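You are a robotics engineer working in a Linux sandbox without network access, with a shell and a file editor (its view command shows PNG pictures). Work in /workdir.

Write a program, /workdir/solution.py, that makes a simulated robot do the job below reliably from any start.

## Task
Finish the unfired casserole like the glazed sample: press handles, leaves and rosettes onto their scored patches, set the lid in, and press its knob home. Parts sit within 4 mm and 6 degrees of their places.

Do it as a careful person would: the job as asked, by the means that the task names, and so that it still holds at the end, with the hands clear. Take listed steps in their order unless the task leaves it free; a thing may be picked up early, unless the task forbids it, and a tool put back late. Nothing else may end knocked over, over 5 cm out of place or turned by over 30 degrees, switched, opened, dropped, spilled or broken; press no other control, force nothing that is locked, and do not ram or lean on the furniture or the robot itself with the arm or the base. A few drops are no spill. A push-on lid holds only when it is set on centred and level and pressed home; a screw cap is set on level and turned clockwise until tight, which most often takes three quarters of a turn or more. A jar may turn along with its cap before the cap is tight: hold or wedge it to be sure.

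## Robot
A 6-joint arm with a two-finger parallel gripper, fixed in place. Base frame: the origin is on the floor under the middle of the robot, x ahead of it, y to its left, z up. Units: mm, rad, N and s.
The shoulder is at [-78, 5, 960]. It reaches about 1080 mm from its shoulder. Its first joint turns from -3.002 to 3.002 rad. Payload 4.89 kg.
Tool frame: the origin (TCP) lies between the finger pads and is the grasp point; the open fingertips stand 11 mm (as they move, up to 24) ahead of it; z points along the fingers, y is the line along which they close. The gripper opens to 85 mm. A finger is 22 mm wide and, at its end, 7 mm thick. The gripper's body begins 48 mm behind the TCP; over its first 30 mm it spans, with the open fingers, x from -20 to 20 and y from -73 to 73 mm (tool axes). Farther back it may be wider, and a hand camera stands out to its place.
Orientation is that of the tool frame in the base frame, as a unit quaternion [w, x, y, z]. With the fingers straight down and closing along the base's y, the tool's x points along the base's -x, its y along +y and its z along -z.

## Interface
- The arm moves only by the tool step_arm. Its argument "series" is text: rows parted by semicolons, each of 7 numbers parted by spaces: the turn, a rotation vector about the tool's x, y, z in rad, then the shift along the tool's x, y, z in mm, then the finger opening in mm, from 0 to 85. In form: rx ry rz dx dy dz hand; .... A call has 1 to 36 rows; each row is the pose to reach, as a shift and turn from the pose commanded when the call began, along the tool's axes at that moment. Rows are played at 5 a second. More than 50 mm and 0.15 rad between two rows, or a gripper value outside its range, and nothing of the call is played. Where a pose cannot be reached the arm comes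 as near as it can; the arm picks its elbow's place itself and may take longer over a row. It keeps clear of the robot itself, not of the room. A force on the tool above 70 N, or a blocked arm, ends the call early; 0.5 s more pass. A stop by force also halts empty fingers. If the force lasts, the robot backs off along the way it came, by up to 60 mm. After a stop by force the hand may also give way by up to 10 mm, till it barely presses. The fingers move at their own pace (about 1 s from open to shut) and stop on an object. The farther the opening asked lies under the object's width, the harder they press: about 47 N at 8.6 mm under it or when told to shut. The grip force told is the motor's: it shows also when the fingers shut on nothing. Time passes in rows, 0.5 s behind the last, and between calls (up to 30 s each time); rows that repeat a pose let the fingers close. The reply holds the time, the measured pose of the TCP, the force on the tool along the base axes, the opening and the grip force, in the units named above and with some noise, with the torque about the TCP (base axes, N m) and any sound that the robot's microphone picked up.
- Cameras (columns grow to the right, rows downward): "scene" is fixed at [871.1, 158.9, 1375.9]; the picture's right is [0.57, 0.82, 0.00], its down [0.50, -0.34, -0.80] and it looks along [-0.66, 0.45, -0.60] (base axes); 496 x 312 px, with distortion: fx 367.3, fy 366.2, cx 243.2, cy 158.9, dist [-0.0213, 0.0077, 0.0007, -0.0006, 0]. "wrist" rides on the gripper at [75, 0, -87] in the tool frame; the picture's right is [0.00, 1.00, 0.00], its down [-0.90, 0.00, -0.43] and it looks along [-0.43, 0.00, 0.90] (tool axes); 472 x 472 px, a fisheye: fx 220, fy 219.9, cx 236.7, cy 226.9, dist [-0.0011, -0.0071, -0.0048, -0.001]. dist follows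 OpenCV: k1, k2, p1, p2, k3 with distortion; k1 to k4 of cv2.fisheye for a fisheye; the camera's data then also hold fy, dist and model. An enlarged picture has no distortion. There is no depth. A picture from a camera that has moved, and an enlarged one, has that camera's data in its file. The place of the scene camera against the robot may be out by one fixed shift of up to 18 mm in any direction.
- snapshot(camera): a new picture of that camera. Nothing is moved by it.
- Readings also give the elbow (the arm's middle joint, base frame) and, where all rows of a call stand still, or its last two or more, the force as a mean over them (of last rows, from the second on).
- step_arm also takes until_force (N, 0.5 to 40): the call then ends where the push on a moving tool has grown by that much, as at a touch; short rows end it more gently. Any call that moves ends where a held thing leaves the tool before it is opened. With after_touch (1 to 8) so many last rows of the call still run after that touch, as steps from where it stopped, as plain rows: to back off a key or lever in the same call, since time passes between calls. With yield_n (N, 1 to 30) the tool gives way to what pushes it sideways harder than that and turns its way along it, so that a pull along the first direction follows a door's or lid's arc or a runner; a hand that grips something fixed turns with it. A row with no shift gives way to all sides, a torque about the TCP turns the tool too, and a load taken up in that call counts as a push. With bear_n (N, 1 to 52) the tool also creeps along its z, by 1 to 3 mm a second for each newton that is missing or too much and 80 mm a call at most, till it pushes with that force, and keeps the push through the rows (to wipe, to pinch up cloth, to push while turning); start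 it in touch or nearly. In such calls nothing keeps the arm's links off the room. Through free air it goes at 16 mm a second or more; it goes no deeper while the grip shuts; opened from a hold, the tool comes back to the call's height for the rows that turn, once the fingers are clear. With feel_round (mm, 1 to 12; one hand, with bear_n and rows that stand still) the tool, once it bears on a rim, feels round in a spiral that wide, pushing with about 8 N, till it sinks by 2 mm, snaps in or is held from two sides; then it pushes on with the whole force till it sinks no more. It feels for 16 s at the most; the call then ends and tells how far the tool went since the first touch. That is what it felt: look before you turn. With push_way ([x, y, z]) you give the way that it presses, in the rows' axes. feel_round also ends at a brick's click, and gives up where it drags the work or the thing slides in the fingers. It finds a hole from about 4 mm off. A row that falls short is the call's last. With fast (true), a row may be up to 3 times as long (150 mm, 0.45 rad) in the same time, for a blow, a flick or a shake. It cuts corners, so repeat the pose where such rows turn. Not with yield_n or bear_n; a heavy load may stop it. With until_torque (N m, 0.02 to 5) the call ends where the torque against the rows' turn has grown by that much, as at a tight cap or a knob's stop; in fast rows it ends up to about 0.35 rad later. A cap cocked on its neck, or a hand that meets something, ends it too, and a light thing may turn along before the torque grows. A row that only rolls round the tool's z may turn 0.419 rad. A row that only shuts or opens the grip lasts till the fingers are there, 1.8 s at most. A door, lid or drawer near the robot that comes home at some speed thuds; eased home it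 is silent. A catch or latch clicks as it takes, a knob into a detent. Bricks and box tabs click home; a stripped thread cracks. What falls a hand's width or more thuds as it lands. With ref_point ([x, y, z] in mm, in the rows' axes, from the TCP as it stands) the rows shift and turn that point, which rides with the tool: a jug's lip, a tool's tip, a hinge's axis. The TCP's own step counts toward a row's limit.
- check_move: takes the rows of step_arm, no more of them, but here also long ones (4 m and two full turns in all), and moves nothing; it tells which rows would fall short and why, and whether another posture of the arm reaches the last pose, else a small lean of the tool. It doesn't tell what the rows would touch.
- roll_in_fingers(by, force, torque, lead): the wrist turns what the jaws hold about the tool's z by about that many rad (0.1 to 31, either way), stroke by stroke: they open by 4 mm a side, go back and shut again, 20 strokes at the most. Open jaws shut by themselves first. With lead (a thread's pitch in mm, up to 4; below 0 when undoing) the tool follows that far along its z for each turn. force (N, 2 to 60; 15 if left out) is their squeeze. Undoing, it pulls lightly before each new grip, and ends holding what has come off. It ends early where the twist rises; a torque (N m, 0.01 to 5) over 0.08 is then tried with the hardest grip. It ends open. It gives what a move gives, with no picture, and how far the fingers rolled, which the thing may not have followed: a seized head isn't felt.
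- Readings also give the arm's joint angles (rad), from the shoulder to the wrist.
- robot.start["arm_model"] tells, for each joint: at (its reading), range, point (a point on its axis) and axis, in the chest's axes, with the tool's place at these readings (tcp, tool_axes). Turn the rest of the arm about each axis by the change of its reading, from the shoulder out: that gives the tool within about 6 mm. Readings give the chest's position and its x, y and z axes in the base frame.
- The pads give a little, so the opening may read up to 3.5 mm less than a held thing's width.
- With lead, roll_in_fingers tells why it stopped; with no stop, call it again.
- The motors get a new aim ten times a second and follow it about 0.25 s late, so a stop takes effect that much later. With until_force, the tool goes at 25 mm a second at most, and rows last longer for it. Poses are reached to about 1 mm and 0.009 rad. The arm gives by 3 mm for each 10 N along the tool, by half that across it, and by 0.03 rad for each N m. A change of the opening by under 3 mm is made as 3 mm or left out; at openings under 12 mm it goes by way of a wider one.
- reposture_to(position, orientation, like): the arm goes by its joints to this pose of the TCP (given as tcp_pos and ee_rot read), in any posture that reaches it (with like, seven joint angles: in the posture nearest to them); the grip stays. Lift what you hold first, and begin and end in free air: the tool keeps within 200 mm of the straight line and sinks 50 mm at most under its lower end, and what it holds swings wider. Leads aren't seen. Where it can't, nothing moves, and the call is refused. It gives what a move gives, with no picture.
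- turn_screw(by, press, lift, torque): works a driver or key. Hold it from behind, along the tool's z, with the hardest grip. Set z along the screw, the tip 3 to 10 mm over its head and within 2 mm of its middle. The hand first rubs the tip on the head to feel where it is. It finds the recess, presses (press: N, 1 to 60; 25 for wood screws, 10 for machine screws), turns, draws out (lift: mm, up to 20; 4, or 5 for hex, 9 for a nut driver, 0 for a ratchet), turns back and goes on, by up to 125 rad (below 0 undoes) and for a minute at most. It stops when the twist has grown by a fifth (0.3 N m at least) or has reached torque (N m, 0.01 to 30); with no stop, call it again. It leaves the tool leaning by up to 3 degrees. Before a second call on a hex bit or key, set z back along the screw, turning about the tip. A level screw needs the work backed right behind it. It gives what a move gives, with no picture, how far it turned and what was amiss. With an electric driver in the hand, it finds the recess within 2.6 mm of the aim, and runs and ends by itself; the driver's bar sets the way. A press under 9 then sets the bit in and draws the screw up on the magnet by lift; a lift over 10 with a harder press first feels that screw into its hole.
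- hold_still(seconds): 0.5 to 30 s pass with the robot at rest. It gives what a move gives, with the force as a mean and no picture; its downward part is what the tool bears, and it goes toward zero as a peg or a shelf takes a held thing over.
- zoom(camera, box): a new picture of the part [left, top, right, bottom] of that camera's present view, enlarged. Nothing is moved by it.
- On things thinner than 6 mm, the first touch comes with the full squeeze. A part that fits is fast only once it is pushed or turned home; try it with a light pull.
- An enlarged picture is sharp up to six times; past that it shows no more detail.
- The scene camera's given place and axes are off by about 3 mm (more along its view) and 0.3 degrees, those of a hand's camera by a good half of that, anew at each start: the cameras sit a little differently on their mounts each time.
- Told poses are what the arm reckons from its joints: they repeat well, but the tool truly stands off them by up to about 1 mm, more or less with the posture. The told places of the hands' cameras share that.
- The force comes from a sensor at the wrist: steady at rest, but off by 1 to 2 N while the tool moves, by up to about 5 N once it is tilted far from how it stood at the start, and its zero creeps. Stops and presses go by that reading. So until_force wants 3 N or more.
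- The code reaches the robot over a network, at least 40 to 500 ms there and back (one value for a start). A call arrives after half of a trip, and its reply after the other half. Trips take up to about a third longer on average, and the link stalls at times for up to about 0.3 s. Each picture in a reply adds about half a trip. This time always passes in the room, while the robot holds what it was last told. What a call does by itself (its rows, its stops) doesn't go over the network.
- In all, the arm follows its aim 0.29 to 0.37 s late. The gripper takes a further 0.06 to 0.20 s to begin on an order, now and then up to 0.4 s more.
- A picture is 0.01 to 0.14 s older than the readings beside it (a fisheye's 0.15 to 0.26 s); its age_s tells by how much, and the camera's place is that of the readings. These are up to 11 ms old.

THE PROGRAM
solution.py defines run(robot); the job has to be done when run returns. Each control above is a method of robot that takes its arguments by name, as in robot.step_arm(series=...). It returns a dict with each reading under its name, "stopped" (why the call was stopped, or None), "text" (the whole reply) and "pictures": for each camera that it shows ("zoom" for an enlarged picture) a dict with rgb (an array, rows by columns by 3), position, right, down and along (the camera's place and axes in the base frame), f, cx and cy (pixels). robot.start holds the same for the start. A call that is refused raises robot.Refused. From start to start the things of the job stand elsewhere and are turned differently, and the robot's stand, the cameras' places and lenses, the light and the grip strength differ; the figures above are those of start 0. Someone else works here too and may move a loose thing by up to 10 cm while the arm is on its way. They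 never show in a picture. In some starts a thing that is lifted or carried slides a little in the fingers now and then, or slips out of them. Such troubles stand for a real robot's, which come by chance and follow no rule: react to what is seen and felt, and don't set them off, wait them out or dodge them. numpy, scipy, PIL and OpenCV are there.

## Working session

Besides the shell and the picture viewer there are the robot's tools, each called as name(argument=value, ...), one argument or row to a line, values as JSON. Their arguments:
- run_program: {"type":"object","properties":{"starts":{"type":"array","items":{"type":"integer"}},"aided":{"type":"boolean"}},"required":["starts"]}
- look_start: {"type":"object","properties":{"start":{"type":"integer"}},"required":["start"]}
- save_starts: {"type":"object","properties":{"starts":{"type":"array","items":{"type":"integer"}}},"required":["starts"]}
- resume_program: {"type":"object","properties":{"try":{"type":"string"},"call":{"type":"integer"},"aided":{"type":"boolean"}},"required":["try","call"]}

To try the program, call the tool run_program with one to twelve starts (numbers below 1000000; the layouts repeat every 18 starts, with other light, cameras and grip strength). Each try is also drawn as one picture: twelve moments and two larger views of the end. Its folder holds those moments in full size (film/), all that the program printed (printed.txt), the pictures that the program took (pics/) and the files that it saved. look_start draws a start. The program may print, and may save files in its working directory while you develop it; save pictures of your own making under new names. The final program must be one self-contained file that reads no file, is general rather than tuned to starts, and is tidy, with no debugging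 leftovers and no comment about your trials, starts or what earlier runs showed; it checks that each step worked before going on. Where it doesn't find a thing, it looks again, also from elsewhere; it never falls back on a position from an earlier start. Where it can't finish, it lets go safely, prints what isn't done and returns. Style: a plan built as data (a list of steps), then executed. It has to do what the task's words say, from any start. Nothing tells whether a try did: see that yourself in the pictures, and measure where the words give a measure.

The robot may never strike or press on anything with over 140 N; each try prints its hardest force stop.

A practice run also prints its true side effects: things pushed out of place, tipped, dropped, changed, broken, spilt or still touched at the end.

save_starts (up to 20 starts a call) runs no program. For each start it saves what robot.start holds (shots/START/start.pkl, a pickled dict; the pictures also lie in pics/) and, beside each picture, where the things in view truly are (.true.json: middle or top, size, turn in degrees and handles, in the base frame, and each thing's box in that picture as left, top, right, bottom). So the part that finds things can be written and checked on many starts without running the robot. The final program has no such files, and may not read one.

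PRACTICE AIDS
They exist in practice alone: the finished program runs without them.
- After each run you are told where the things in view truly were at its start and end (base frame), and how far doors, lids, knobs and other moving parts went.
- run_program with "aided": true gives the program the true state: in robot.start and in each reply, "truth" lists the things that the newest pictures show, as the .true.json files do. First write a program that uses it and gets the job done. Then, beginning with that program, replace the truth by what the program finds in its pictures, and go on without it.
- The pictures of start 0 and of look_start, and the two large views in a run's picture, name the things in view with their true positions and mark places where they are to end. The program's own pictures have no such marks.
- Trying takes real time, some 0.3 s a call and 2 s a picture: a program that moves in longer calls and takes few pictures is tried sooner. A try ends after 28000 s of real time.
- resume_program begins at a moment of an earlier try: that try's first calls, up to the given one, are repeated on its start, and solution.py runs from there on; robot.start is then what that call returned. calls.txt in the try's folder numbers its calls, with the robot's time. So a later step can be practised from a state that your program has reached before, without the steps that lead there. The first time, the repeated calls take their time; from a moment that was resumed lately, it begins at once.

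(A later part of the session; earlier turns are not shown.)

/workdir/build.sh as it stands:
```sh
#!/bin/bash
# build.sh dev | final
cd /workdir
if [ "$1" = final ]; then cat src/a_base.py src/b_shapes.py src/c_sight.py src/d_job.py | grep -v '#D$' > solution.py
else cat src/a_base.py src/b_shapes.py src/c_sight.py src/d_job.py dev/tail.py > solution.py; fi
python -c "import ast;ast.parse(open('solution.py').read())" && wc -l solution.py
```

```bash
cd /workdir && sed -n 1,420p src/d_job.py
```

```text
# ---------------------------------------------------------------- the things and their places


@dataclass(frozen=True, eq=False)
class Kind:
    """A kind of loose thing, and how it is pinched when it stands upright."""
    name: str
    shape: Shape
    paint: str
    folds: int              # it looks the same this many ways round
    width: float            # across the pinch
    grip: float             # the opening asked to hold it
    ease: float             # the opening that frees it
    pinch: float            # the height of the pinch over its foot
    depth: float = 0        # how far the pinch lies behind the fingertips
    sway: float = 0         # how far it may tip sideways on its foot, in degrees
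    swivel: float = 0       # how far it may turn between the pads, in degrees
    mark: object = None     # a line that shows on its upper face alone
    tips: tuple = (0,)      # by how many degrees it may lie tipped over

    def hold(self, lean):
        """The tool's pose in the thing's frame; the tool leans about the line along which the fingers close."""
        corner = max(0, 11 * np.sin(lean) - self.depth)
        pinch = pose((-corner, 0, self.pinch + corner), (0, lean, 0))
        return pinch @ frame(UP * (fingertips(self.width) - self.depth), -UP, (1, 0, 0))

    def stances(self):
        return turns(24 // self.folds if self.folds < ROUND else 1, 2 * np.pi / self.folds)

    def rests(self):
        """The poses in which it may lie, each with the degrees that it is tipped."""
        return [(tip, turn @ rest) for tip in self.tips for rest in [self.shape.resting(tip)] for turn in turns(12)]

    def middle(self, T):
        return apply(T, UP * self.shape.height / 2)


def turns(count, whole=2 * np.pi):
    return [pose(turn=UP * whole * i / count) for i in range(count)]


ROUND = 12
HANDLES = Kind("handle", HANDLE, "clay", 2, width=11.2, grip=8.4, ease=15.4, pinch=25, depth=13, sway=4, swivel=0.7,
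               tips=(0, 95))
LEAVES = Kind("leaf", LEAF, "green", 2, width=16.8, grip=14, ease=22, pinch=2.2, swivel=2, mark=VEIN,
              tips=(0, 90, 180))
ROSETTES = Kind("rosette", ROSETTE, "white", 8, width=24, grip=21, ease=27.4, pinch=2.8, swivel=3, mark=BOSS,
                tips=(0, 90, 180))
LIDS = Kind("lid", LID, "clay", ROUND, width=15.6, grip=0, ease=36, pinch=25)
KNOBS = Kind("knob", KNOB, "clay", ROUND, width=37.2, grip=0, ease=56, pinch=20, depth=10, tips=(0, 70, 180))


def arch_pinch(along, about):
    spoke = np.array([np.cos(along), 0, np.sin(along)])
    way = np.sin(about) * spoke + (0, np.cos(about), 0)
    return 3.5 * UP + spoke * (21.2 - 2.3 * np.sin(about) ** 2), way, 11.4 + 4.6 * np.sin(about)


# Where a fallen thing may be pinched: the middle of the pinch, its direction and its width.
PINCHES = {HANDLES: [(1.5 * UP, level(0), 56), *(arch_pinch(along, about) for along in rad([45, 90, 135])
                                                 for about in rad(np.arange(0, 180, 15)))],
           LEAVES: [(4 * UP, level(0), 31.5), (4 * UP, level(np.pi / 2), 16.8), (4 * UP, UP, 8.3)],
           ROSETTES: [(4 * UP, UP, 10), *((4 * UP, way, 23.5) for way in level(rad(np.arange(0, 180, 22.5))))],
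           LIDS: [(29 * UP, way, 15.6) for way in level(rad(np.arange(0, 180, 30)))],
           KNOBS: [(20 * UP, way, 37.2) for way in level(rad(np.arange(0, 180, 15)))]}

LID_SEAT = pose(UP * 116)
KNOB_SEAT = pose(UP * 23)


def offset(seat, T):
    """How far a thing is off its seat: shifts in mm and turns in degrees, in the seat's axes."""
    return np.r_[apply(inv(seat), T[:3, 3]), np.degrees(turn_of(inv(seat) @ T))]


def laid_on(seat, T):
    """T brought down onto the plane of the seat, keeping its sideways tip and its turn."""
    x, y, _, tip, _, turn = offset(seat, T)
    return seat @ pose((x, y, 0), rad([tip, 0, turn]))


# ---------------------------------------------------------------- the job


class Job:
    def __init__(self, robot):
        self.robot, self.arm = robot, Arm(robot)
        self.eye = Eye(robot, self.arm)
        self.pot = self.slab = self.bench = None
        self.haunts = {}    # for each kind, where to look for it first
        self.misses = []    # where a thing seen from afar was not there on a closer look
        self.sought = None  # the kind that the present step is about
        self.held = None    # the kind of what is in the fingers
        self.way = []       # the poses through which it was carried
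        self.placed = set()     # the steps whose things were left on their seats
        self.chance = np.random.default_rng(0)
        self.begun = []     # the steps that were begun, each time anew

    # ---- finding

    def survey(self):
        """Find the pot and the slab, and where the other things are likely to be."""
        scene = self.robot.start["pictures"]["scene"]
        eye, along = np.array(scene["position"]), np.array(scene["along"])
        aim = eye + along * (BENCH - eye[2]) / along[2]
        for centre in [aim, *(aim + 200 * level(rad(np.arange(0, 360, 90))))]:
            self.arm.travel(self.eye.stand(centre, 510), hand=85)
            view = self.eye.whole()
            self.bench = bench_colour(view, centre)
            clay, slate = view.paint("clay", self.bench), view.paint("slate", self.bench)
            pots = search(view, POT_HULL, clay, turns(1), disc(centre, 450, 6))
            slabs = search(view, SLAB, slate, turns(36, np.pi), disc(centre, 450, 8))
            note("survey", [round(s, 2) for s, _ in pots[:2] + slabs[:2]])  #D
            if not pots or not slabs or pots[0][0] < 0.6:
                continue
            pot, self.slab = pots[0][1], fit([view], SLAB, slabs[0][1], (8, 8, 0, 0, 0, 4))
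            if match(view, SLAB, self.slab, [(POT_HULL, pot)]) < 0.6:
                continue
            for kind in (HANDLES, LEAVES, ROSETTES):
                self.haunts[kind] = [self.slab[:3, 3]]
            places = self.open_places(view, pot, disc(pot[:3, 3], 420, 3))
            for kind in (LIDS, KNOBS):
                self.haunts[kind] = [T[:3, 3] for _, T in search(view, kind.shape, clay, turns(1), places)[:2]]
                note("  ", kind.name, *(p[:2] for p in self.haunts[kind]))  #D
            if self.measure_pot(pot):
                return
        raise Trouble("the casserole and the slab were not found")

    def measure_pot(self, pot):
        """Fix the pot's pose, and the camera's true place on the hand, from several sides."""
        self.arm.travel(self.eye.stand(pot[:3, 3], 400))
        view = self.eye.zoom(apply(pot, UP * 70), 135)
        spots = [(view.paint(step.kind.paint, self.bench), step.kind.middle(step.seat)) for step in self.placed]
        pot = facing(view, fit([view], POT, pot, (8, 8, 0, 0, 0, 0)), spots)
        views = [self.look_at_pot(pot, degrees) for degrees in (50, 0, -50)]
        terms = np.vstack([np.hstack([np.eye(3)[:, :2], -view.tool[:3, :3]]) for view in views])
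        for spread in ((4, 4, 4, 0, 0, 2), (1.5, 1.5, 1.5, 0, 0, 1)):
            views = [View(view.picture, view.tool, view.opening, self.eye.mount) for view in views]
            fits = [fit([view], POT, pot, spread) for view in views]
            places = np.concatenate([T[:3, 3] - UP * BENCH for T in fits])
            x, y, *shift = np.linalg.lstsq(terms, places, rcond=None)[0]
            pot = pose((x, y, BENCH), UP * bearing(sum(T[:3, 0] for T in fits)))
            self.eye.mount = self.eye.mount + shift
        note("pot", pot[:2, 3], np.degrees(bearing(pot[:3, 0])), "mount", self.eye.mount, [round(match(view, POT, T), 2) for view, T in zip(views, fits)])  #D
        if min(match(view, POT, T) for view, T in zip(views, fits)) < 0.6 or norm(self.eye.mount) > 15:
            self.eye.mount = np.zeros(3)
            return False
        self.pot = pot
        return True

    def look_at_pot(self, pot, degrees):
        """A view of the whole pot from above and from this side of its front."""
        front, middle = bearing(pot[:3, 0]), apply(pot, UP * 100)
        side = unit(level(front + rad(degrees)) + 1.45 * UP)
        self.arm.move(self.eye.stand(middle, 270, side, level(front - 0.8 * rad(degrees))), hand=85)
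        return self.eye.zoom(middle, 135)

    def track_pot(self, view, covers=()):
        """Follow the pot, which slides a little under a push."""
        pot = fit([view], POT, self.pot, (3, 3, 0, 0, 0, 1.5), covers)
        self.pot = pot if match(view, POT, pot, covers) > 0.5 else None
        if self.pot is None:
            raise Trouble("the casserole is not where it was")

    def open_places(self, view, pot, places):
        """These places set down on the slab, the bat or the bench, without those that the pot hides."""
        on_slab = (abs(apply(inv(self.slab), places)[:, :2]) < (85, 120)).all(1)
        on_bat = norm(apply(inv(pot), places)[:, :2], axis=1) < 110
        places = np.column_stack([places[:, :2], BENCH + 25 * on_slab + 8.2 * on_bat])
        return places[~POT_HULL.hides(apply(inv(pot), places + 10 * UP), apply(inv(pot), view.eye))]

    def sees(self, view, kind, T, covers=(), least=0.58):
        edges = match(view, kind.shape, T, covers)
        paint = filled(view, kind.shape, T, view.paint(kind.paint, self.bench, shaded=True), covers)
        view.picture["log"]["seen"] = edges, paint  #D
        return edges > least and paint > 0.3

    def look_for(self, kind, centre):
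        """A loose thing of this kind near a place: its pose and whether it stands upright, or None."""
        self.arm.travel(self.eye.stand(centre, 400), hand=85)
        wide = self.eye.zoom(centre, 195)
        paint, places = wide.paint(kind.paint, self.bench), self.open_places(wide, self.pot, disc(centre, 195, 2.5))
        for _, guess in search(wide, kind.shape, paint, kind.stances(), places):
            view = self.eye.zoom(kind.middle(guess), kind.shape.radius + 25)
            thing = fit([view], kind.shape, guess, (3, 3, 0, 0, 0, 8 * (kind.folds < ROUND)))
            face_up = kind.mark is None or marked(view, thing, kind.mark)
            if face_up and self.sees(view, kind, thing, least=0.85) and not self.missed(thing):
                note("  ", "found", kind.name, thing[:3, 3], np.degrees(bearing(thing[:3, 0])))  #D
                return thing, True
        guesses = search(wide, kind.shape, paint, [rest for _, rest in kind.rests()], places, least=0.12)
        spots = [np.r_[kind.middle(T)[:2], apply(T, kind.shape.points)[:, 2].min()] for _, T in guesses]
        if kind.folds == ROUND and norm((centre - self.pot[:3, 3])[:2]) < 90:
            spots.insert(0, np.r_[centre[:2], BENCH + 125])
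        for spot, view in [(spot, self.eye.zoom(spot, kind.shape.radius + 35)) for spot in spots]:
            thing = self.locate(kind, spot, view)
            if thing is not None and self.missed(thing) < 4:
                return thing, False
        return None

    def missed(self, thing):
        """How often the fingers have gone for something at this pose in vain."""
        return sum(norm(thing[:3, 3] - miss) < 8 for miss in self.misses)

    def locate(self, kind, spot, view):
        """The pose of a thing that lies anyhow near a spot, from a view of it and two more; None if it isn't there."""
        shape, covers, views = kind.shape, self.solids(), [view]

        def refit(T, across, up, tilt):
            return fit(views, shape, T, (across, across, up, tilt, tilt, tilt), covers, pose(kind.middle(T)))

        def merit(T):
            marks = [marked(v, T, kind.mark) for v in views
                     if kind.mark is not None and unit(v.eye - T[:3, 3]) @ T[:3, 2] > 0.3]
            return np.mean([match(v, shape, T, covers) for v in views]) + 0.2 * any(marks) - 0.1 * bool(marks)

        guesses = [refit(moved(rest, spot + self.chance.normal(0, shape.radius / 5, 3) * (1, 1, 0)), shape.radius / 4, 0, 15)
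                   for _, rest in kind.rests() * (6 // len(kind.tips))]
        guesses = [T for T in guesses if self.sees(view, kind, T, covers, least=0.65)]
        if not guesses:
            return None
        middle = kind.middle(max(guesses, key=merit))
        for side in level(bearing(middle - self.pot[:3, 3]) + rad([50, -50])):
            self.arm.travel(self.eye.stand(middle, 360, unit(side + 1.3 * UP)))
            views.append(self.eye.zoom(middle, shape.radius + 30))
        thing = refit(max((refit(T, 2, 6, 12) for T in guesses), key=merit), 1, 1, 4)
        note("  ", "locate", kind.name, kind.middle(thing), np.degrees(np.arccos(thing[2, 2])), merit(thing), [match(v, shape, thing, covers) for v in views])  #D
        return thing if merit(thing) > 0.7 and self.sees(view, kind, thing, covers) else None

    def find(self, kind):
        """Look for a loose thing of this kind where it is likely to be, then all round the pot."""
        ring = self.pot[:3, 3] + 220 * level(bearing(self.pot[:3, 0]) + rad([0, 60, -60, 120, -120]))
        for centre in [*self.haunts[kind], *ring]:
            found = self.look_for(kind, centre)
            if found:
                return found
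        raise Trouble(f"no loose {kind.name} was found")

    def free_place(self):
        """The place on the slab that is farthest from the parts on it."""
        self.arm.travel(self.eye.stand(self.slab[:3, 3], 400), hand=85)
        view, grid = self.eye.zoom(self.slab[:3, 3], 170), disc(UP * 25, 150, 4)
        paint = np.max([view.paint(kind.paint, self.bench) for kind in (HANDLES, LEAVES, ROSETTES)], axis=0)
        top, inner = (apply(self.slab, grid[(abs(grid[:, :2]) < half).all(1)]) for half in ((78, 113), (50, 75)))
        parts = top[sample(blur(paint, 2), view.project(top)) > 0.5]
        room = norm(inner[:, None] - parts, axis=2).min(1, initial=75)
        return inner[np.argmax(room - 0.05 * norm(inner - self.slab[:3, 3], axis=1))]

    # ---- taking and carrying

    def solids(self, but=None):
        """The shapes and poses of the slab, the pot and what has been put on it, but for one step's thing."""
        trimmings = [(step.kind.shape, self.pot @ step.seat) for step in self.placed - {but}]
        return [(SLAB, self.slab), (POT, self.pot), *trimmings]

    def room(self, tool, opening):
        """How far the hand keeps off the bench and the solids."""
        hand = apply(tool, hand_outline(opening))
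        return min(hand[:, 2].min() - BENCH, *(shape.distance(apply(inv(T), hand)).min() for shape, T in self.solids()))

    def handiest(self, T, count, hold, rise, opening=None):
        """T turned by a count-th of a turn or several, to where the arm holds it best and can lift it; or None."""
        options = sorted((T @ turn for turn in turns(count)), key=lambda P: P[:3, 0] @ self.arm.outward(P[:3, 3]))
        return next((P for P in options[:max(2, count // 2)]
                     if (opening is None or self.room(moved(P @ hold, UP), opening) > 3)
                     and self.arm.reaches(P @ hold, P @ pose(UP * rise) @ hold)), None)

    def plan_hold(self, kind, thing, seat):
        """The hold with the least lean, and how the upright thing and its seat are turned for it; or None."""
        for lean in rad([0, 10, 15, 20, 25, 30, 35]):
            hold, is_round = kind.hold(lean), kind.folds == ROUND
            start = self.handiest(thing, kind.folds, hold, 145 if is_round else 60, kind.width + 14)
            end = self.handiest(seat, ROUND if is_round else 2, hold, 45)
            if start is not None and end is not None:
                return hold, start, end
        return None

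    def take(self, kind, hold, thing):
        """Go down to an upright thing, looking at it twice on the way, and pinch it."""
        self.arm.travel(moved(thing @ hold, UP * 38), hand=kind.width + 14)
        for last in (False, True):
            view = self.eye.zoom(kind.middle(thing), kind.shape.radius + 15)
            seen = fit([view], kind.shape, thing, (2.5, 2.5, 0, 0, 0, 4 * (kind.folds < ROUND)))
            if not self.sees(view, kind, seen, least=0.5) or last and norm(offset(thing, seen)[:2]) > 2.5:
                raise Trouble(f"the {kind.name} is not where it was")
            thing = seen
            if not last and self.arm.move(moved(thing @ hold, UP * 30), thing @ hold, step=5, touch=5):
                raise Trouble(f"the fingers met something beside the {kind.name}")
        self.held, self.way = kind, [self.arm.aim]
        self.grasp()
        note(kind.name, "at", thing[:3, 3], "lean", np.degrees(np.arccos(-hold[2, 2])), self.arm.width, self.arm.squeeze)  #D

    def pick(self, step):
        """Find the step's thing and take it. Gives the tool's pose in its frame, and its seat in the pot's frame."""
        self.sought = kind = step.kind
        for _ in range(5):
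            thing, upright = self.find(kind)
            plan = upright and self.plan_hold(kind, thing, self.pot @ step.seat)
            self.misses.append(thing[:3, 3])
            self.remember(thing[:3, 3])
            if plan:
                hold, start, end = plan
                self.take(kind, hold, start)
                self.misses.pop()
                return hold, inv(self.pot) @ end
            self.set_right(kind, thing)
            self.misses.pop()
        raise Trouble(f"the {kind.name} cannot be set upright")

    def remember(self, place):
        """Note a place at which to look first for what is sought."""
        others = [haunt for haunt in self.haunts[self.sought] if norm((haunt - place)[:2]) > 30]
        self.haunts[self.sought] = [np.r_[place[:2], BENCH], *others]

    def grasp(self):
        self.arm.still(6, self.held.grip)
        self.check_hold()

    def holds(self):
        return self.arm.squeeze > 8 and self.arm.width > self.arm.hand + 1

    def check_hold(self):
        if not self.holds():
            raise Slipped(f"the {self.held.name} is not in the fingers")
        if abs(self.arm.width - self.held.width) > 2.5:
            raise Trouble(f"the {self.held.name} sits askew in the fingers")

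    def carry(self, *goals):
        self.way += goals
        self.arm.move(*goals, step=22)
        self.check_hold()

    def headroom(self, place):
        """The height at which the held part clears what stands near this place."""
        shape = self.held.shape
        if (abs(apply(inv(self.slab), place)[:2]) < np.add((85, 120), shape.radius + 35)).all():
            return BENCH + 37 + (HANDLE.height if self.sought is HANDLES else shape.height)
        gaps = [norm((place - spot)[:2]) - kind.shape.radius for kind in (LIDS, KNOBS) for spot in self.haunts[kind]]
        return BENCH + (45 if min(gaps, default=0) < shape.radius + 45 else 16)

    def round_the_pot(self, hold, end):
        """Poses of the tool that take the held part upright, low and round the pot's near side toward end."""
        arm, centre, start = self.arm, self.pot[:3, 3], self.arm.aim @ inv(hold)
        near = bearing(-arm.outward(centre))
        sides = [wrap(bearing(T[:3, 3] - centre) - near) for T in (start, end)]
        yaws = [wrap(bearing(T[:3, 0]) - bearing(-arm.outward(T[:3, 3]))) for T in (start, end)]
        radii = np.array([norm((T[:3, 3] - centre)[:2]) for T in (start, end)])
        route = [at_height(start, max(self.headroom(start[:3, 3]), start[2, 3] + 12)) @ hold]
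        count = int(max(abs(sides[1] - sides[0]) / 0.12, abs(yaws[1] - yaws[0]) / 0.3)) + 2
        for side, yaw in zip(np.linspace(*sides, count)[1:], np.linspace(*yaws, count)[1:]):
            for radius in max(150, *(radii - 300 * abs(side - np.array(sides)))) + np.arange(0, 60, 6):
                place = centre + radius * level(near + side)
                tool = at_height(pose(place, UP * (bearing(-arm.outward(place)) + yaw)), self.headroom(place)) @ hold
                if self.room(tool, self.held.width) > 5:
                    break
            route.append(tool)
        return route

    def leave(self, step=None):
        """Note that the fingers are about to let go, and of which step's thing on its seat."""
        self.held, self.way = None, []
        self.placed |= {step} - {None}

    def put_back(self):
        """Set what is held down where it was taken, and open the fingers."""
        arm, kind, way = self.arm, self.held, self.way
        self.leave()
        try:
            arm.still(6, kind.grip)
            if self.holds():
                nearest = np.argmin([norm(T[:3, 3] - arm.tool[:3, 3]) for T in way])
                arm.move(*way[nearest:0:-1], moved(way[0], 12 * UP), step=22)
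                arm.move(moved(way[0], -10 * UP), step=2, touch=3)
        except Slipped:
            pass
        self.remember(apply(arm.tool, UP * fingertips(arm.width)))
        arm.still(4, kind.ease)

    def let_go(self):
        """Put down what is held, and lift the hand clear."""
        arm = self.arm
        try:
            if self.held:
                self.put_back()
            if arm.aim[2, 3] < BENCH + 200:
                arm.withdraw(-45 * arm.aim[:3, 2])
            arm.move(arm.above(arm.aim))
        except (Trouble, self.robot.Refused) as trouble:
            print(f"letting go: {trouble}")

    # ---- things that have fallen

    def strain(self, tool):
        """How far the hand leans, in degrees; endless where it leans too far or away from the robot."""
        lean = np.degrees(np.arccos(np.clip(-tool[2, 2], -1, 1)))
        return lean if lean < 54 and tool[:3, 2] @ self.arm.outward(tool[:3, 3]) > -0.2 else np.inf

    def grips(self, kind, thing):
        """The ways to pinch a thing as it lies: a cost, the tool's pose in the thing's frame, and the width."""
        pads = ((0, 5), (0, 2), (6, 2), (-6, 2), (8.5, 1), (-8.5, 1))
        for (middle, way, width), sign, turn in product(PINCHES[kind], (1, -1), turns(48)):
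            jaws = frame(middle, sign * way, np.roll(way, 1)) @ turn @ pose(turn=(np.pi / 2, 0, 0))
            for aside, depth in pads * bool(self.strain(thing @ jaws) < 90):
                hold = jaws @ pose((aside, 0, depth - fingertips(width)))
                if kind.shape.distance(apply(hold, hand_outline(width + 8))).min() > 0.5:
                    room = min(self.room(T, width + 8) for T in (thing @ hold, *self.way_out(thing @ hold)))
                    if room > 0.3:
                        yield self.strain(thing @ hold) / 3 + abs(aside) - depth - 3 * min(room, 5), hold, width

    def way_out(self, tool):
        return [moved(tool @ pose(-back * UP), up * UP) for back, up in ((10, 2), (25, 8), (45, 20), (45, 60))]

    def plan_regrasp(self, kind, thing, place):
        """The tool's poses that take a thing from where it lies to the most upright rest at place, and the width."""
        arm, plans = self.arm, []
        ends = [(tip, frame(place, UP, -arm.outward(place)) @ rest) for tip, rest in kind.rests()]
        for (cost, hold, width), (tip, end) in product(self.grips(kind, thing), ends):
            if self.strain(end @ hold) < 90:
                drop = max(0, place[2] - apply(end @ hold, hand_outline(width))[:, 2].min())
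```

```bash
cd /workdir && sed -n 420,700p src/d_job.py
```

```text
                drop = max(0, place[2] - apply(end @ hold, hand_outline(width))[:, 2].min())
                cost += tip + 10 * end[:3, 2] @ arm.outward(place) + self.strain(end @ hold) / 3 + 0.2 * drop ** 2
                plans.append((cost + self.chance.normal(0, 1), thing @ hold, moved(end @ hold, drop * UP), width))
        for _, start, end, width in sorted(plans, key=lambda plan: plan[0])[:400]:
            if self.room(moved(end, 4 * UP), width + 8) > 3 and arm.reaches(start, end, self.way_out(start)[-1], spare=5):
                note("   regrasp", len(plans), _, "lean", self.strain(start), self.strain(end), "w", width, "tip", np.degrees(np.arccos(np.clip((end @ inv(start) @ thing)[2, 2], -1, 1))), "room", self.room(start, width + 8))  #D
                return start, end, width
        raise Trouble(f"the {kind.name} cannot be pinched as it lies")

    def set_right(self, kind, thing):
        """Pinch a thing as it lies, and set it down on a free place of the slab, as nearly upright as the hand can."""
        arm, place = self.arm, self.free_place()
        start, end, width = self.plan_regrasp(kind, thing, place)
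        way_in = self.way_out(start)[::-1]
        arm.travel(way_in[0], hand=width + 8)
        if arm.move(*way_in[1:], start, step=5, touch=4) and norm((arm.tool - start)[:3, 3]) > 2:
            raise Trouble(f"the fingers met something beside the {kind.name}")
        self.held, self.way = replace(kind, width=width, grip=width - 6, ease=width + 8), [arm.aim]
        arm.still(6, self.held.grip)
        self.held = replace(self.held, width=arm.width)
        note("   width", arm.width, arm.squeeze)  #D
        self.carry(*self.way_out(start))
        base = frame(apply(arm.aim, UP * fingertips(width)) - 45 * UP, UP, -arm.outward(start[:3, 3]))
        over = frame(place, UP, -arm.outward(place))
        route = self.round_the_pot(inv(base) @ arm.aim, over) if kind.folds < ROUND else [arm.above(arm.aim), arm.above(end)]
        self.carry(*route, moved(end, 60 * UP), moved(end, 10 * UP))
        touch = arm.feel(-UP, 20, force=2.5, step=1)
        self.remember(place)
        self.leave()
        arm.play([touch] * 5, width + 10)
        for T in self.way_out(touch)[-2:]:
            arm.withdraw((T - arm.aim)[:3, 3])

    # ---- handles, leaves and rosettes

    def look_at_patch(self, kind, seat, guess, spread):
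        """Follow the pot, and find the part that lies on the patch between the fingers. None if it isn't seen."""
        self.track_pot(self.eye.zoom(apply(self.pot, 0.6 * seat[:3, 3] + 48 * UP), 110), [(kind.shape, guess)])
        view = self.eye.zoom(kind.middle(self.pot @ seat), 40)
        part = fit([view], kind.shape, laid_on(self.pot @ seat, guess), spread)
        self.pot = fit([view], POT, self.pot, (1, 1, 0, 0, 0, 1), [(kind.shape, part)])
        return part if self.sees(view, kind, part) else None

    def touch_patch(self, kind, seat, hold):
        """Rest the held part on its patch, correcting till it lies true. Gives the hold as it then is."""
        arm = self.arm
        for _ in range(5):
            place = self.pot @ seat
            arm.move(place @ pose(8 * UP) @ hold)
            self.check_hold()
            arm.feel(-place[:3, 2], 18, force=2, step=0.5)
            part = self.look_at_patch(kind, seat, arm.tool @ inv(hold), (2.5, 1.5, 0, kind.sway, 0, kind.swivel))
            if part is None:
                raise Trouble(f"the {kind.name} sits askew in the fingers")
            hold, error = inv(part) @ arm.tool, offset(self.pot @ seat, part)
            note("   touch", error[[0, 1, 3, 5]], "proud", offset(place, arm.tool @ inv(self.nominal))[2])  #D
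            if norm(error[:2]) < 1.7 and norm(error[3:]) < 3:
                return hold
            arm.move(moved(arm.aim, 6 * place[:3, 2]))
        raise Trouble(f"the {kind.name} does not come to lie true on its patch")

    def stick(self, step, seat, nominal):
        """Press the held part on and ease the fingers. Gives the way back to it if it is seen to stay, after
        which the fingers are clear of it; a part that slides down onto the lower finger is pinched again."""
        arm, kind, hold = self.arm, step.kind, nominal
        for force in np.linspace(2.5, 6, 8):
            hold = self.touch_patch(kind, seat, hold)
            normal = (self.pot @ seat)[:3, 2]
            downhill = unit(normal * normal[2] - UP)
            arm.bear(-normal, force)
            note("   force", arm.push(-normal))  #D
            arm.play([arm.aim] * 5 + [moved(arm.aim, 2 * normal)] * 3 * (not kind.sway), kind.ease)
            play, centred = (arm.width - kind.width) / 2, laid_on(self.pot @ seat, arm.tool @ inv(hold))
            spread = (2.5, 2.5, 0, kind.sway, 0, 2 * kind.swivel)
            part = self.look_at_patch(kind, seat, moved(centred, downhill * play / 2), spread)
            if part is None:
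                note("   unseen")  #D
                part = moved(centred, downhill * play)
            slide = (apply(part, UP * kind.pinch) - apply(centred, UP * kind.pinch)) @ downhill
            error = offset(self.pot @ seat, part)
            note("   eased", error[[0, 1, 3, 5]], "gap", play - slide)  #D
            if play - slide > 0.8 and norm(error[:2]) < 2.7 and norm(error[3:]) < 4:
                self.leave(step)
                arm.withdraw(slide * downhill + normal)
                return
            proud = np.clip(offset(np.eye(4), hold @ inv(nominal))[2], -5, 5) if kind.sway else 0
            hold = pose(UP * proud) @ nominal
            across = apply(inv(self.pot @ seat) @ centred, UP * kind.pinch)[1]
            again = self.pot @ seat @ pose((error[0], across, 0.3)) @ hold
            arm.play(arm.path([again], 5) + [again] * 2)
            self.grasp()
        raise Trouble(f"the {kind.name} does not stay on its patch")

    def press_on(self, step):
        """Take a part to its patch, and press it on till it stays there when the fingers open."""
        hold, seat = self.pick(step)
        self.nominal = hold  #D
        over = self.pot @ seat @ pose(45 * UP)
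        self.carry(*self.round_the_pot(hold, over), over @ hold)
        self.track_pot(self.eye.zoom(apply(self.pot, 0.6 * seat[:3, 3] + 48 * UP), 110), [(step.kind.shape, over)])
        self.stick(step, seat, hold)
        self.arm.withdraw(45 * over[:3, 2])

    # ---- lid and knob

    def measure_hold(self, kind, hold):
        """The tool's pose in the frame of the round thing that it holds up."""
        guess = self.arm.tool @ inv(hold)
        view = self.eye.zoom(kind.middle(guess), kind.shape.radius + 15)
        thing = fit([view], kind.shape, guess, (3, 0.7, 3, 0, 4, 0), axes=guess @ pose(UP * kind.pinch))
        note("   in hand", offset(guess, thing)[:5])  #D
        if not self.sees(view, kind, thing):
            raise Trouble(f"the {kind.name} sits askew in the fingers")
        return inv(thing) @ self.arm.tool

    def lower_onto(self, step, sight):
        """Take a round thing and rest it on its seat, which sight finds. Gives the tool's pose at the touch."""
        arm, kind = self.arm, step.kind
        hold, seat = self.pick(step)
        over = self.pot @ seat @ pose(32 * UP)
        self.carry(at_height(arm.aim @ inv(hold), over[2, 3]) @ hold, over @ hold)
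        for _ in range(4):
            hold = self.measure_hold(kind, hold)
            place = sight(seat, [(kind.shape, arm.tool @ inv(hold))])
            arm.move(place @ pose(18 * UP) @ hold)
            touch = arm.feel(-UP, 28, force=3, step=1.5)
            note("   touch", offset(place, touch @ inv(hold))[:3])  #D
            if offset(place, touch @ inv(hold))[2] < 4:
                return touch
            arm.move(place @ pose(32 * UP) @ hold)
            self.check_hold()
        raise Trouble(f"the {kind.name} does not go down onto its seat")

    def sight_mouth(self, seat, covers):
        self.track_pot(self.eye.zoom(apply(self.pot, 100 * UP), 125), covers)
        return self.pot @ seat

    def sight_stub(self, seat, covers):
        self.sight_mouth(seat, covers + [(LID, self.pot @ LID_SEAT)])
        view, covers = self.eye.zoom(apply(self.pot, 125 * UP), 90), covers + [(POT, self.pot)]
        lid = fit_in_gap(view, LID, self.pot @ seat @ inv(KNOB_SEAT), covers)
        note("   lid", offset(self.pot @ seat, lid)[:2])  #D
        if marked(view, self.pot, GALLERY) or not self.sees(view, LIDS, lid, covers):
            raise Trouble("the lid is not seen in the casserole")
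        return lid @ KNOB_SEAT

    def set_in(self, step):
        """Take the lid by its stub and lower it into the pot's mouth."""
        touch = self.lower_onto(step, self.sight_mouth)
        self.leave(step)
        self.arm.play([touch] * 5, step.kind.ease)
        self.arm.withdraw(50 * UP)

    def press_home(self, step):
        """Lower the knob onto the lid's stub and push till it snaps home."""
        arm = self.arm
        touch = self.lower_onto(step, self.sight_stub)
        while "snap" not in arm.play([moved(arm.aim, -2.5 * UP)] * 4)["text"]:
            if arm.push(-UP) > 55 or arm.aim[2, 3] < touch[2, 3] - 30:
                raise Trouble("the knob does not snap home")
        note("   snap", arm.push(-UP))  #D
        self.leave(step)
        arm.play([moved(touch, -2 * UP)] * 3)
        arm.still(4, step.kind.ease)
        arm.withdraw(50 * UP)

    # ---- checking

    def is_done(self, step):
        """Whether the step's thing is seen sitting true on its seat, from one side or another."""
        kind, is_round = step.kind, step.kind.folds == ROUND
        side = 0.55 * np.degrees(bearing(step.seat[:3, 3]))
        for degrees in (side, side - np.copysign(30, side)):
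            self.track_pot(self.look_at_pot(self.pot, degrees))
            seat, covers = self.pot @ step.seat, self.solids(but=step) * (kind is LIDS)
            view = self.eye.zoom(kind.middle(seat), kind.shape.radius + 20)
            thing = fit([view], kind.shape, seat, (2, 2, 0, kind.sway / 3, 0, 3 * (not is_round)), covers)
            error, seen = offset(seat, thing), self.sees(view, kind, thing, covers) and not (kind is LIDS and marked(view, self.pot, GALLERY))
            note("   check", error[[0, 1, 3, 5]], view.picture["log"]["seen"])  #D
            if seen and norm(error[:3]) < 4 and norm(error[3:]) < 6:
                return True
        return False

    def finish(self, step, tries=9):
        """Do a step, anew after any trouble, till it is seen to be done."""
        for _ in range(tries):
            try:
                if self.pot is None:
                    self.survey()
                if step in (self.placed if step.kind is KNOBS else self.begun) and self.is_done(step):
                    self.placed.add(step)
                    return True
                if step in self.placed:
                    print(f"{step.text}: the {step.kind.name} is not on its seat")
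                self.placed.discard(step)
                self.begun.append(step)
                step.action(self, step)
            except (Trouble, self.robot.Refused) as trouble:
                print(f"{step.text}: {trouble}")
                self.let_go()
        return False

    def review(self, steps):
        """Go over these steps, doing again what has come undone, till a round finds them all done."""
        for _ in range(4):
            before = len(self.begun)
            if not all(self.finish(step) for step in steps):
                break
            if len(self.begun) == before:
                return True
        return False


@dataclass(frozen=True, eq=False)
class Step:
    text: str
    action: callable
    kind: Kind
    seat: np.ndarray        # in the pot's frame
    review: bool = False    # whether all the work so far is looked over after it


PLAN = [
    Step("press on the first handle", Job.press_on, HANDLES, seat_on(np.eye(4), 90)),
    Step("press on the second handle", Job.press_on, HANDLES, seat_on(np.eye(4), -90)),
    Step("press on the first leaf", Job.press_on, LEAVES, seat_on(np.eye(4), 54)),
    Step("press on the second leaf", Job.press_on, LEAVES, seat_on(np.eye(4), -54)),
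    Step("press on the first rosette", Job.press_on, ROSETTES, seat_on(np.eye(4), 18)),
    Step("press on the second rosette", Job.press_on, ROSETTES, seat_on(np.eye(4), -18), review=True),
    Step("set the lid in", Job.set_in, LIDS, LID_SEAT),
    Step("press the knob home", Job.press_home, KNOBS, LID_SEAT @ KNOB_SEAT, review=True),
]


def run(robot):
    job = Job(robot)
    for count, step in enumerate(PLAN, 1):
        if not job.finish(step) or step.review and not job.review(PLAN[:count]):
            print("Not done:", "; ".join(step.text for step in PLAN if step not in job.placed))
            return
    job.let_go()
    print("The casserole is finished.")
```

```bash
cd /workdir && cat dev/tail.py dev/drop.py dev/xlib2.py tmp/pl.py tmp/mkcases.py tmp/dn.py tmp/ed.py; ls runs | tail -5
```

```text
import pickle, sys, traceback
LOG = []; NOTES = []; CALLS = [0]
_print = print
def print(*a):
    note(*a); _print(NOTES[-1])
def tag():
    f = sys._getframe(2); names = []
    while f and len(names) < 2:
        if f.f_code.co_name not in ('zoom', 'whole', '<listcomp>'): names.append(f.f_code.co_name)
        f = f.f_back
    return ' '.join(names)
def note(*a):
    def f(x):
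        if isinstance(x, str): return x
        x = np.asarray(x, float)
        return ','.join(f'{v:.2f}' if isinstance(a, tuple) and abs(x).max() <= 1 and x.min() >= 0 else f'{v:.1f}' for v in x.ravel())
    NOTES.append(' '.join(map(f, a)) + f' #{len(LOG) - 1} c{CALLS[0]}')
_fit = fit
SHAPES = {id(v): k for k, v in list(globals().items()) if isinstance(v, Shape)}
def fit(views, shape, guess, spread, covers=(), axes=None):
    T = _fit(views, shape, guess, spread, covers, axes)
    for view in views: view.picture['log']['fits'].append((SHAPES[id(shape)], T, guess, [(SHAPES[id(s)], P) for s, P in covers]))
    return T
_run = run
def run(robot):
    class Counted:
        def __getattr__(self, k):
            v = getattr(robot, k)
            if k in ('start', 'Refused'): return v
            def call(**kw):
                CALLS[0] += 1; r = v(**kw)
                heard = [l for l in r['text'].split('\n') if 'heard' in l]
                if heard: note('     ', *heard)
                return r
            return call
    try: _run(Counted())
    except Exception: print(traceback.format_exc()[-900:])
    finally: dump()
def dump():
    out = [dict(l, rgb=cv2.imencode('.jpg', l['rgb'], [cv2.IMWRITE_JPEG_QUALITY, 97, cv2.IMWRITE_JPEG_SAMPLING_FACTOR, cv2.IMWRITE_JPEG_SAMPLING_FACTOR_444])[1]) for l in LOG]
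    pickle.dump(out, open('log.pkl', 'wb')); open('notes.txt', 'w').write('\n'.join(NOTES) + '\n')
DROP = set(DROPS)
_carry = Job.carry
def carry(self, *goals):
    i = PLAN.index(self.begun[-1])
    if i not in DROP: return _carry(self, *goals)
    DROP.discard(i)
    rng = np.random.default_rng(int(self.pot[0, 3] * 1000) + i)
    rows = self.arm.path(goals, 22); k = rng.integers(2, len(rows))
    for first in range(0, k, 36): self.arm.play(rows[first:min(k, first + 36)])
    T = rows[k] @ pose(UP * 22) @ pose(turn=(0, rad(rng.uniform(-8, 8) * 0), 0)) @ pose(-UP * 22)
    self.way += goals
    note('DROP', i, 'row', k, len(rows), apply(T, UP * 22))
    self.arm.play([T, T], self.held.ease + 4)
    raise Slipped('dropped by the test')
Job.carry = carry
_zoom = Eye.zoom
TRUTH = []
_locate = Job.locate
def locate(self, kind, spot, view):
    T = _locate(self, kind, spot, view)
    if T is not None:
        ts = self.robot.snapshot(camera='wrist').get('truth', [])
        if ts:
            t = min(ts, key=lambda t: norm(np.array(t['centre']) - kind.middle(T)))
            note('     truly', t['name'], kind.middle(T) - t['centre'])
    return T
Job.locate = locate
def _run(robot):
    job = Job(robot)
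    for step in STEPS:
        ok = job.finish(PLAN[step], 5)
        note('=====', PLAN[step].text, 'OK' if ok else 'FAILED')
def print(*a): note(*a)
def run(robot):
    """resume anywhere: lift the hand, survey anew, and go on with STEPS"""
    class R:
        def __getattr__(self, k):
            v = getattr(robot, k)
            if k == 'start':
                if not hasattr(R, 's'):
                    R.s = dict(robot.start); R.s['pictures'] = {c: robot.snapshot(camera=c)['pictures'][c] for c in ('scene', 'wrist')}
                return R.s
            if k == 'Refused': return v
            def call(**kw):
                CALLS[0] += 1; r = v(**kw)
                heard = [l for l in r['text'].split('\n') if 'heard' in l]
                if heard: note('     ', *heard)
                return r
            return call
    try: body(Job(R()))
    except Exception: print(traceback.format_exc()[-900:])
    finally: dump()
def again(j, done, first, last=None, tries=4):
    j.bearings = rad(np.arange(210, 240))
    j.placed = {PLAN[i] for i in done}
    j.begun = list(j.placed) + [PLAN[first]]
    for step in PLAN[first:(last or first) + 1]:
        print(step.text, j.finish(step, tries))
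exec(open('/workdir/tmp/off.py').read().split('def tpot')[0]); exec(open('/workdir/src/d_job.py').read())
LOG=[]; tag=lambda:''
def note(*a): print(*[x if isinstance(x,str) else np.round(x,1) for x in a],end=' ')
K={'HANDLE':HANDLES,'LEAF':LEAVES,'ROSETTE':ROSETTES,'LID':LIDS,'KNOB':KNOBS}
def job(case):
    r,i,s,T,c=case
    class R: start=pickle.load(open(f'shots/{r.split("start")[1]}/start.pkl','rb'))
    j=Job(R); j.slab,j.pot=c[0][1],c[1][1]; j.solids=lambda:[(globals()[a],b) for a,b in c]
    j.arm.angles=j.arm.solve(j.eye.stand(j.slab[:3,3],400)); return j
cases=pickle.load(open('tmp/cases.pkl','rb'))
if __name__=='__main__':
  for n,case in enumerate(cases):
    if len(sys.argv)>1 and str(n) not in sys.argv[1:]: continue
    r,i,s,T,c=case; j=job(case); k=K[s]; t=time.time()
    if hasattr(j,'settled'): T=j.settled(k,T)
    print(n,r[-3:],i,s,k.middle(T),round(np.degrees(np.arccos(T[2,2]))),end=' ')
    try: j.plan_regrasp(k,T,apply(j.slab,UP*25))
    except Trouble as e: print('NONE grips',len(list(j.grips(k,T))),end=' ')
    print(round(time.time()-t,1),'s')
exec(open('/workdir/tmp/off.py').read().split('def tpot')[0])
import os
cases=pickle.load(open('tmp/cases.pkl','rb')) if os.path.exists('tmp/cases.pkl') else []
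for d in sorted(glob.glob(f'runs/{sys.argv[1]}*')):
    L=pickle.load(open(d+'/log.pkl','rb')); slab=[T for l in L for s,T,_,_ in l['fits'] if s=='SLAB'][0]; seen=[]
    for line in open(d+'/notes.txt'):
        w=line.split()
        if w and w[0]=='locate' and float(w[4])>0.7:
            i=int(w[-2][1:]); s,T,g,c=L[i]['fits'][-1]
            onslab=(abs(apply(inv(slab),T[:3,3])[:2])<(80,115)).all(); key=(s,round(float(w[3])/45),'slab' if onslab else tuple((T[:2,3]//25)))
            if key in seen: continue
            seen.append(key); cases.append((d[5:],i,s,T,c))
pickle.dump(cases,open('tmp/cases.pkl','wb')); print(len(cases))
import sys,glob,re
N=int(sys.argv[2]) if len(sys.argv)>2 else 12
for d in sorted(glob.glob(f'runs/{sys.argv[1]}*')):
    print('##',d[5:]); cur=[]
    for l in open(d+'/notes.txt'):
        l=l.strip()
        if not re.search(r'DROP|=====|: |Error|locate|truly|regrasp|^width|^found',l) or 'heard' in l or 'by the test' in l: continue
        l=re.sub(r'^(press on the \w+ \w+|set the lid in|press the knob home): ','!',l)
        if l.startswith('locate'):
            w=l.split(); l=f"loc {re.sub(r'[.]\d+','',w[2])} t{float(w[3]):.0f} m{w[4]} {w[-2]}"
        elif l.startswith('truly'): l='e'+l.split()[-3]
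        elif l.startswith('found'): l='found'
        elif l.startswith('regrasp'):
            w=l.split(); l=f"RG {float(w[4]):.0f}/{float(w[5]):.0f} w{w[7]} t{float(w[9]):.0f} r{w[11]}"
        elif l.startswith('width'): w=l.split(); l=f"={w[1]} {w[-1]}"
        elif l.startswith('DROP'): w=l.split(); l=f"DROP {re.sub(r'[.]\d+','',w[5])} {w[-1]}"
        if l.startswith('====='):
            w=l.split(); ok=w[-3]=='OK'
            print(' *',w[-5],w[-4],w[-3],'|',' '.join(cur[:N]) if not ok or len(sys.argv)>3 else f"{sum(c.startswith('RG') for c in cur)} regrasps "+' '.join(c for c in cur if c[0]=='!')); cur=[]
        else: cur.append(l)
class F:
    def __init__(s,p): s.p='/workdir/'+p; s.s=open(s.p).read()
    def __enter__(s): return s
    def __exit__(s,t,*a):
        if t is None: open(s.p,'w').write(s.s)
    def rep(s,a,b):
        assert s.s.count(a)==1,(s.s.count(a),a); s.s=s.s.replace(a,b)
    def cut(s,a,b,new):
        i=s.s.index(a); j=s.s.index(b,i); s.s=s.s[:i]+new+s.s[j:]
068_start105
069_start100
069_start101
069_start102
069_start103
```

```bash
cd /workdir && ./build.sh dev && nproc && time python tmp/pl.py 2>&1 | cut -c1-200
```

```text
1330 solution.py
2
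0 100 37 HANDLE [553.1 568.6 779.6] 0    regrasp 10389 -21.8 lean 0.4 0.0 w 11.4 tip 0.0 room 12.6 4.8 s
1 100 89 LEAF [403.2 513.  743.2] 0    regrasp 24 2.9 lean 0.5 0.0 w 31.5 tip 0.0 room 0.8 0.6 s
2 100 156 LEAF [402.3 511.7 743.3] 27 NONE grips 0 1.1 s
3 100 557 LID [366.6 723.  882.9] 0    regrasp 4606 -21.7 lean 0.4 0.0 w 15.6 tip 0.0 room 22.9 1.8 s
4 100 583 KNOB [217.5 768.7 752.7] 180    regrasp 7701 161.1 lean 0.4 0.0 w 37.2 tip 180.0 room 5.7 5.0 s
5 100 600 KNOB [521.1 482.6 777.6] 179    regrasp 9294 160.6 lean 1.1 0.5 w 37.2 tip 180.0 room 5.5 5.2 s
6 101 39 HANDLE [367.3 620.8 752.4] 144 NONE grips 5 5.1 s
7 101 291 LEAF [292.6 572.9 743.2] 178    regrasp 84 174.9 lean 2.2 0.0 w 31.5 tip 180.0 room 0.9 0.5 s
8 101 311 LEAF [422.8 533.9 768.1] 178    regrasp 563 175.1 lean 2.4 0.0 w 16.8 tip 180.0 room 0.8 0.5 s
9 102 32 HANDLE [520.1 406.6 780.5] 1    regrasp 13199 -21.3 lean 0.8 0.0 w 11.4 tip 0.0 room 19.5 4.6 s
10 102 138 LEAF [372.3 420.9 743.5] 5 NONE grips 0 1.2 s
11 102 265 LEAF [372.  421.  743.3] 177 NONE grips 0 1.2 s
12 102 300 ROSETTE [303.8 429.1 744.2] 179    regrasp 1275 123.1 lean 44.9 45.0 w 23.5 tip 90.0 room 1.7 2.6 s
13 102 318 ROSETTE [283.2 431.5 744.2] 179    regrasp 1590 169.4 lean 1.1 0.0 w 23.5 tip 180.0 room 2.3 2.6 s
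14 102 332 ROSETTE [465.8 380.  769.5] 180    regrasp 4252 167.1 lean 0.5 0.0 w 23.5 tip 180.0 room 2.9 2.9 s
15 102 360 ROSETTE [470.4 383.3 777. ] 90    regrasp 2020 54.9 lean 46.7 43.4 w 23.5 tip 0.0 room 1.0 1.6 s
16 102 421 KNOB [397.3 685.9 757.1] 68 NONE grips 0 4.0 s
17 103 37 HANDLE [319.3 581.7 749.7] 116    regrasp 90 87.4 lean 20.8 2.5 w 56 tip 95.0 room 0.4 1.8 s
18 103 73 HANDLE [316.  565.1 753.2] 142    regrasp 42 99.7 lean 17.0 47.5 w 56 tip 95.0 room 5.5 2.6 s
19 103 87 HANDLE [466.  569.5 771.4] 98    regrasp 1997 64.9 lean 0.9 2.5 w 56 tip 95.0 room 4.9 2.1 s
20 103 291 LEAF [266.4 528.9 748.7] 86 NONE grips 0 1.1 s
21 103 347 LEAF [266.5 529.2 748.2] 87 NONE grips 0 1.1 s
22 103 449 ROSETTE [198.5 579.9 754.7] 179    regrasp 672 178.7 lean 20.4 20.9 w 23.5 tip 180.0 room 4.3 2.5 s
23 103 518 KNOB [  9.9 791.4 753.7] 179    regrasp 9955 161.5 lean 0.3 0.5 w 37.2 tip 180.0 room 6.7 5.5 s
24 103 535 KNOB [415.9 519.1 778.4] 179    regrasp 9666 160.6 lean 1.1 0.5 w 37.2 tip 180.0 room 6.3 5.5 s
real	1m8.977s
user	1m9.052s
sys	0m0.116s
```

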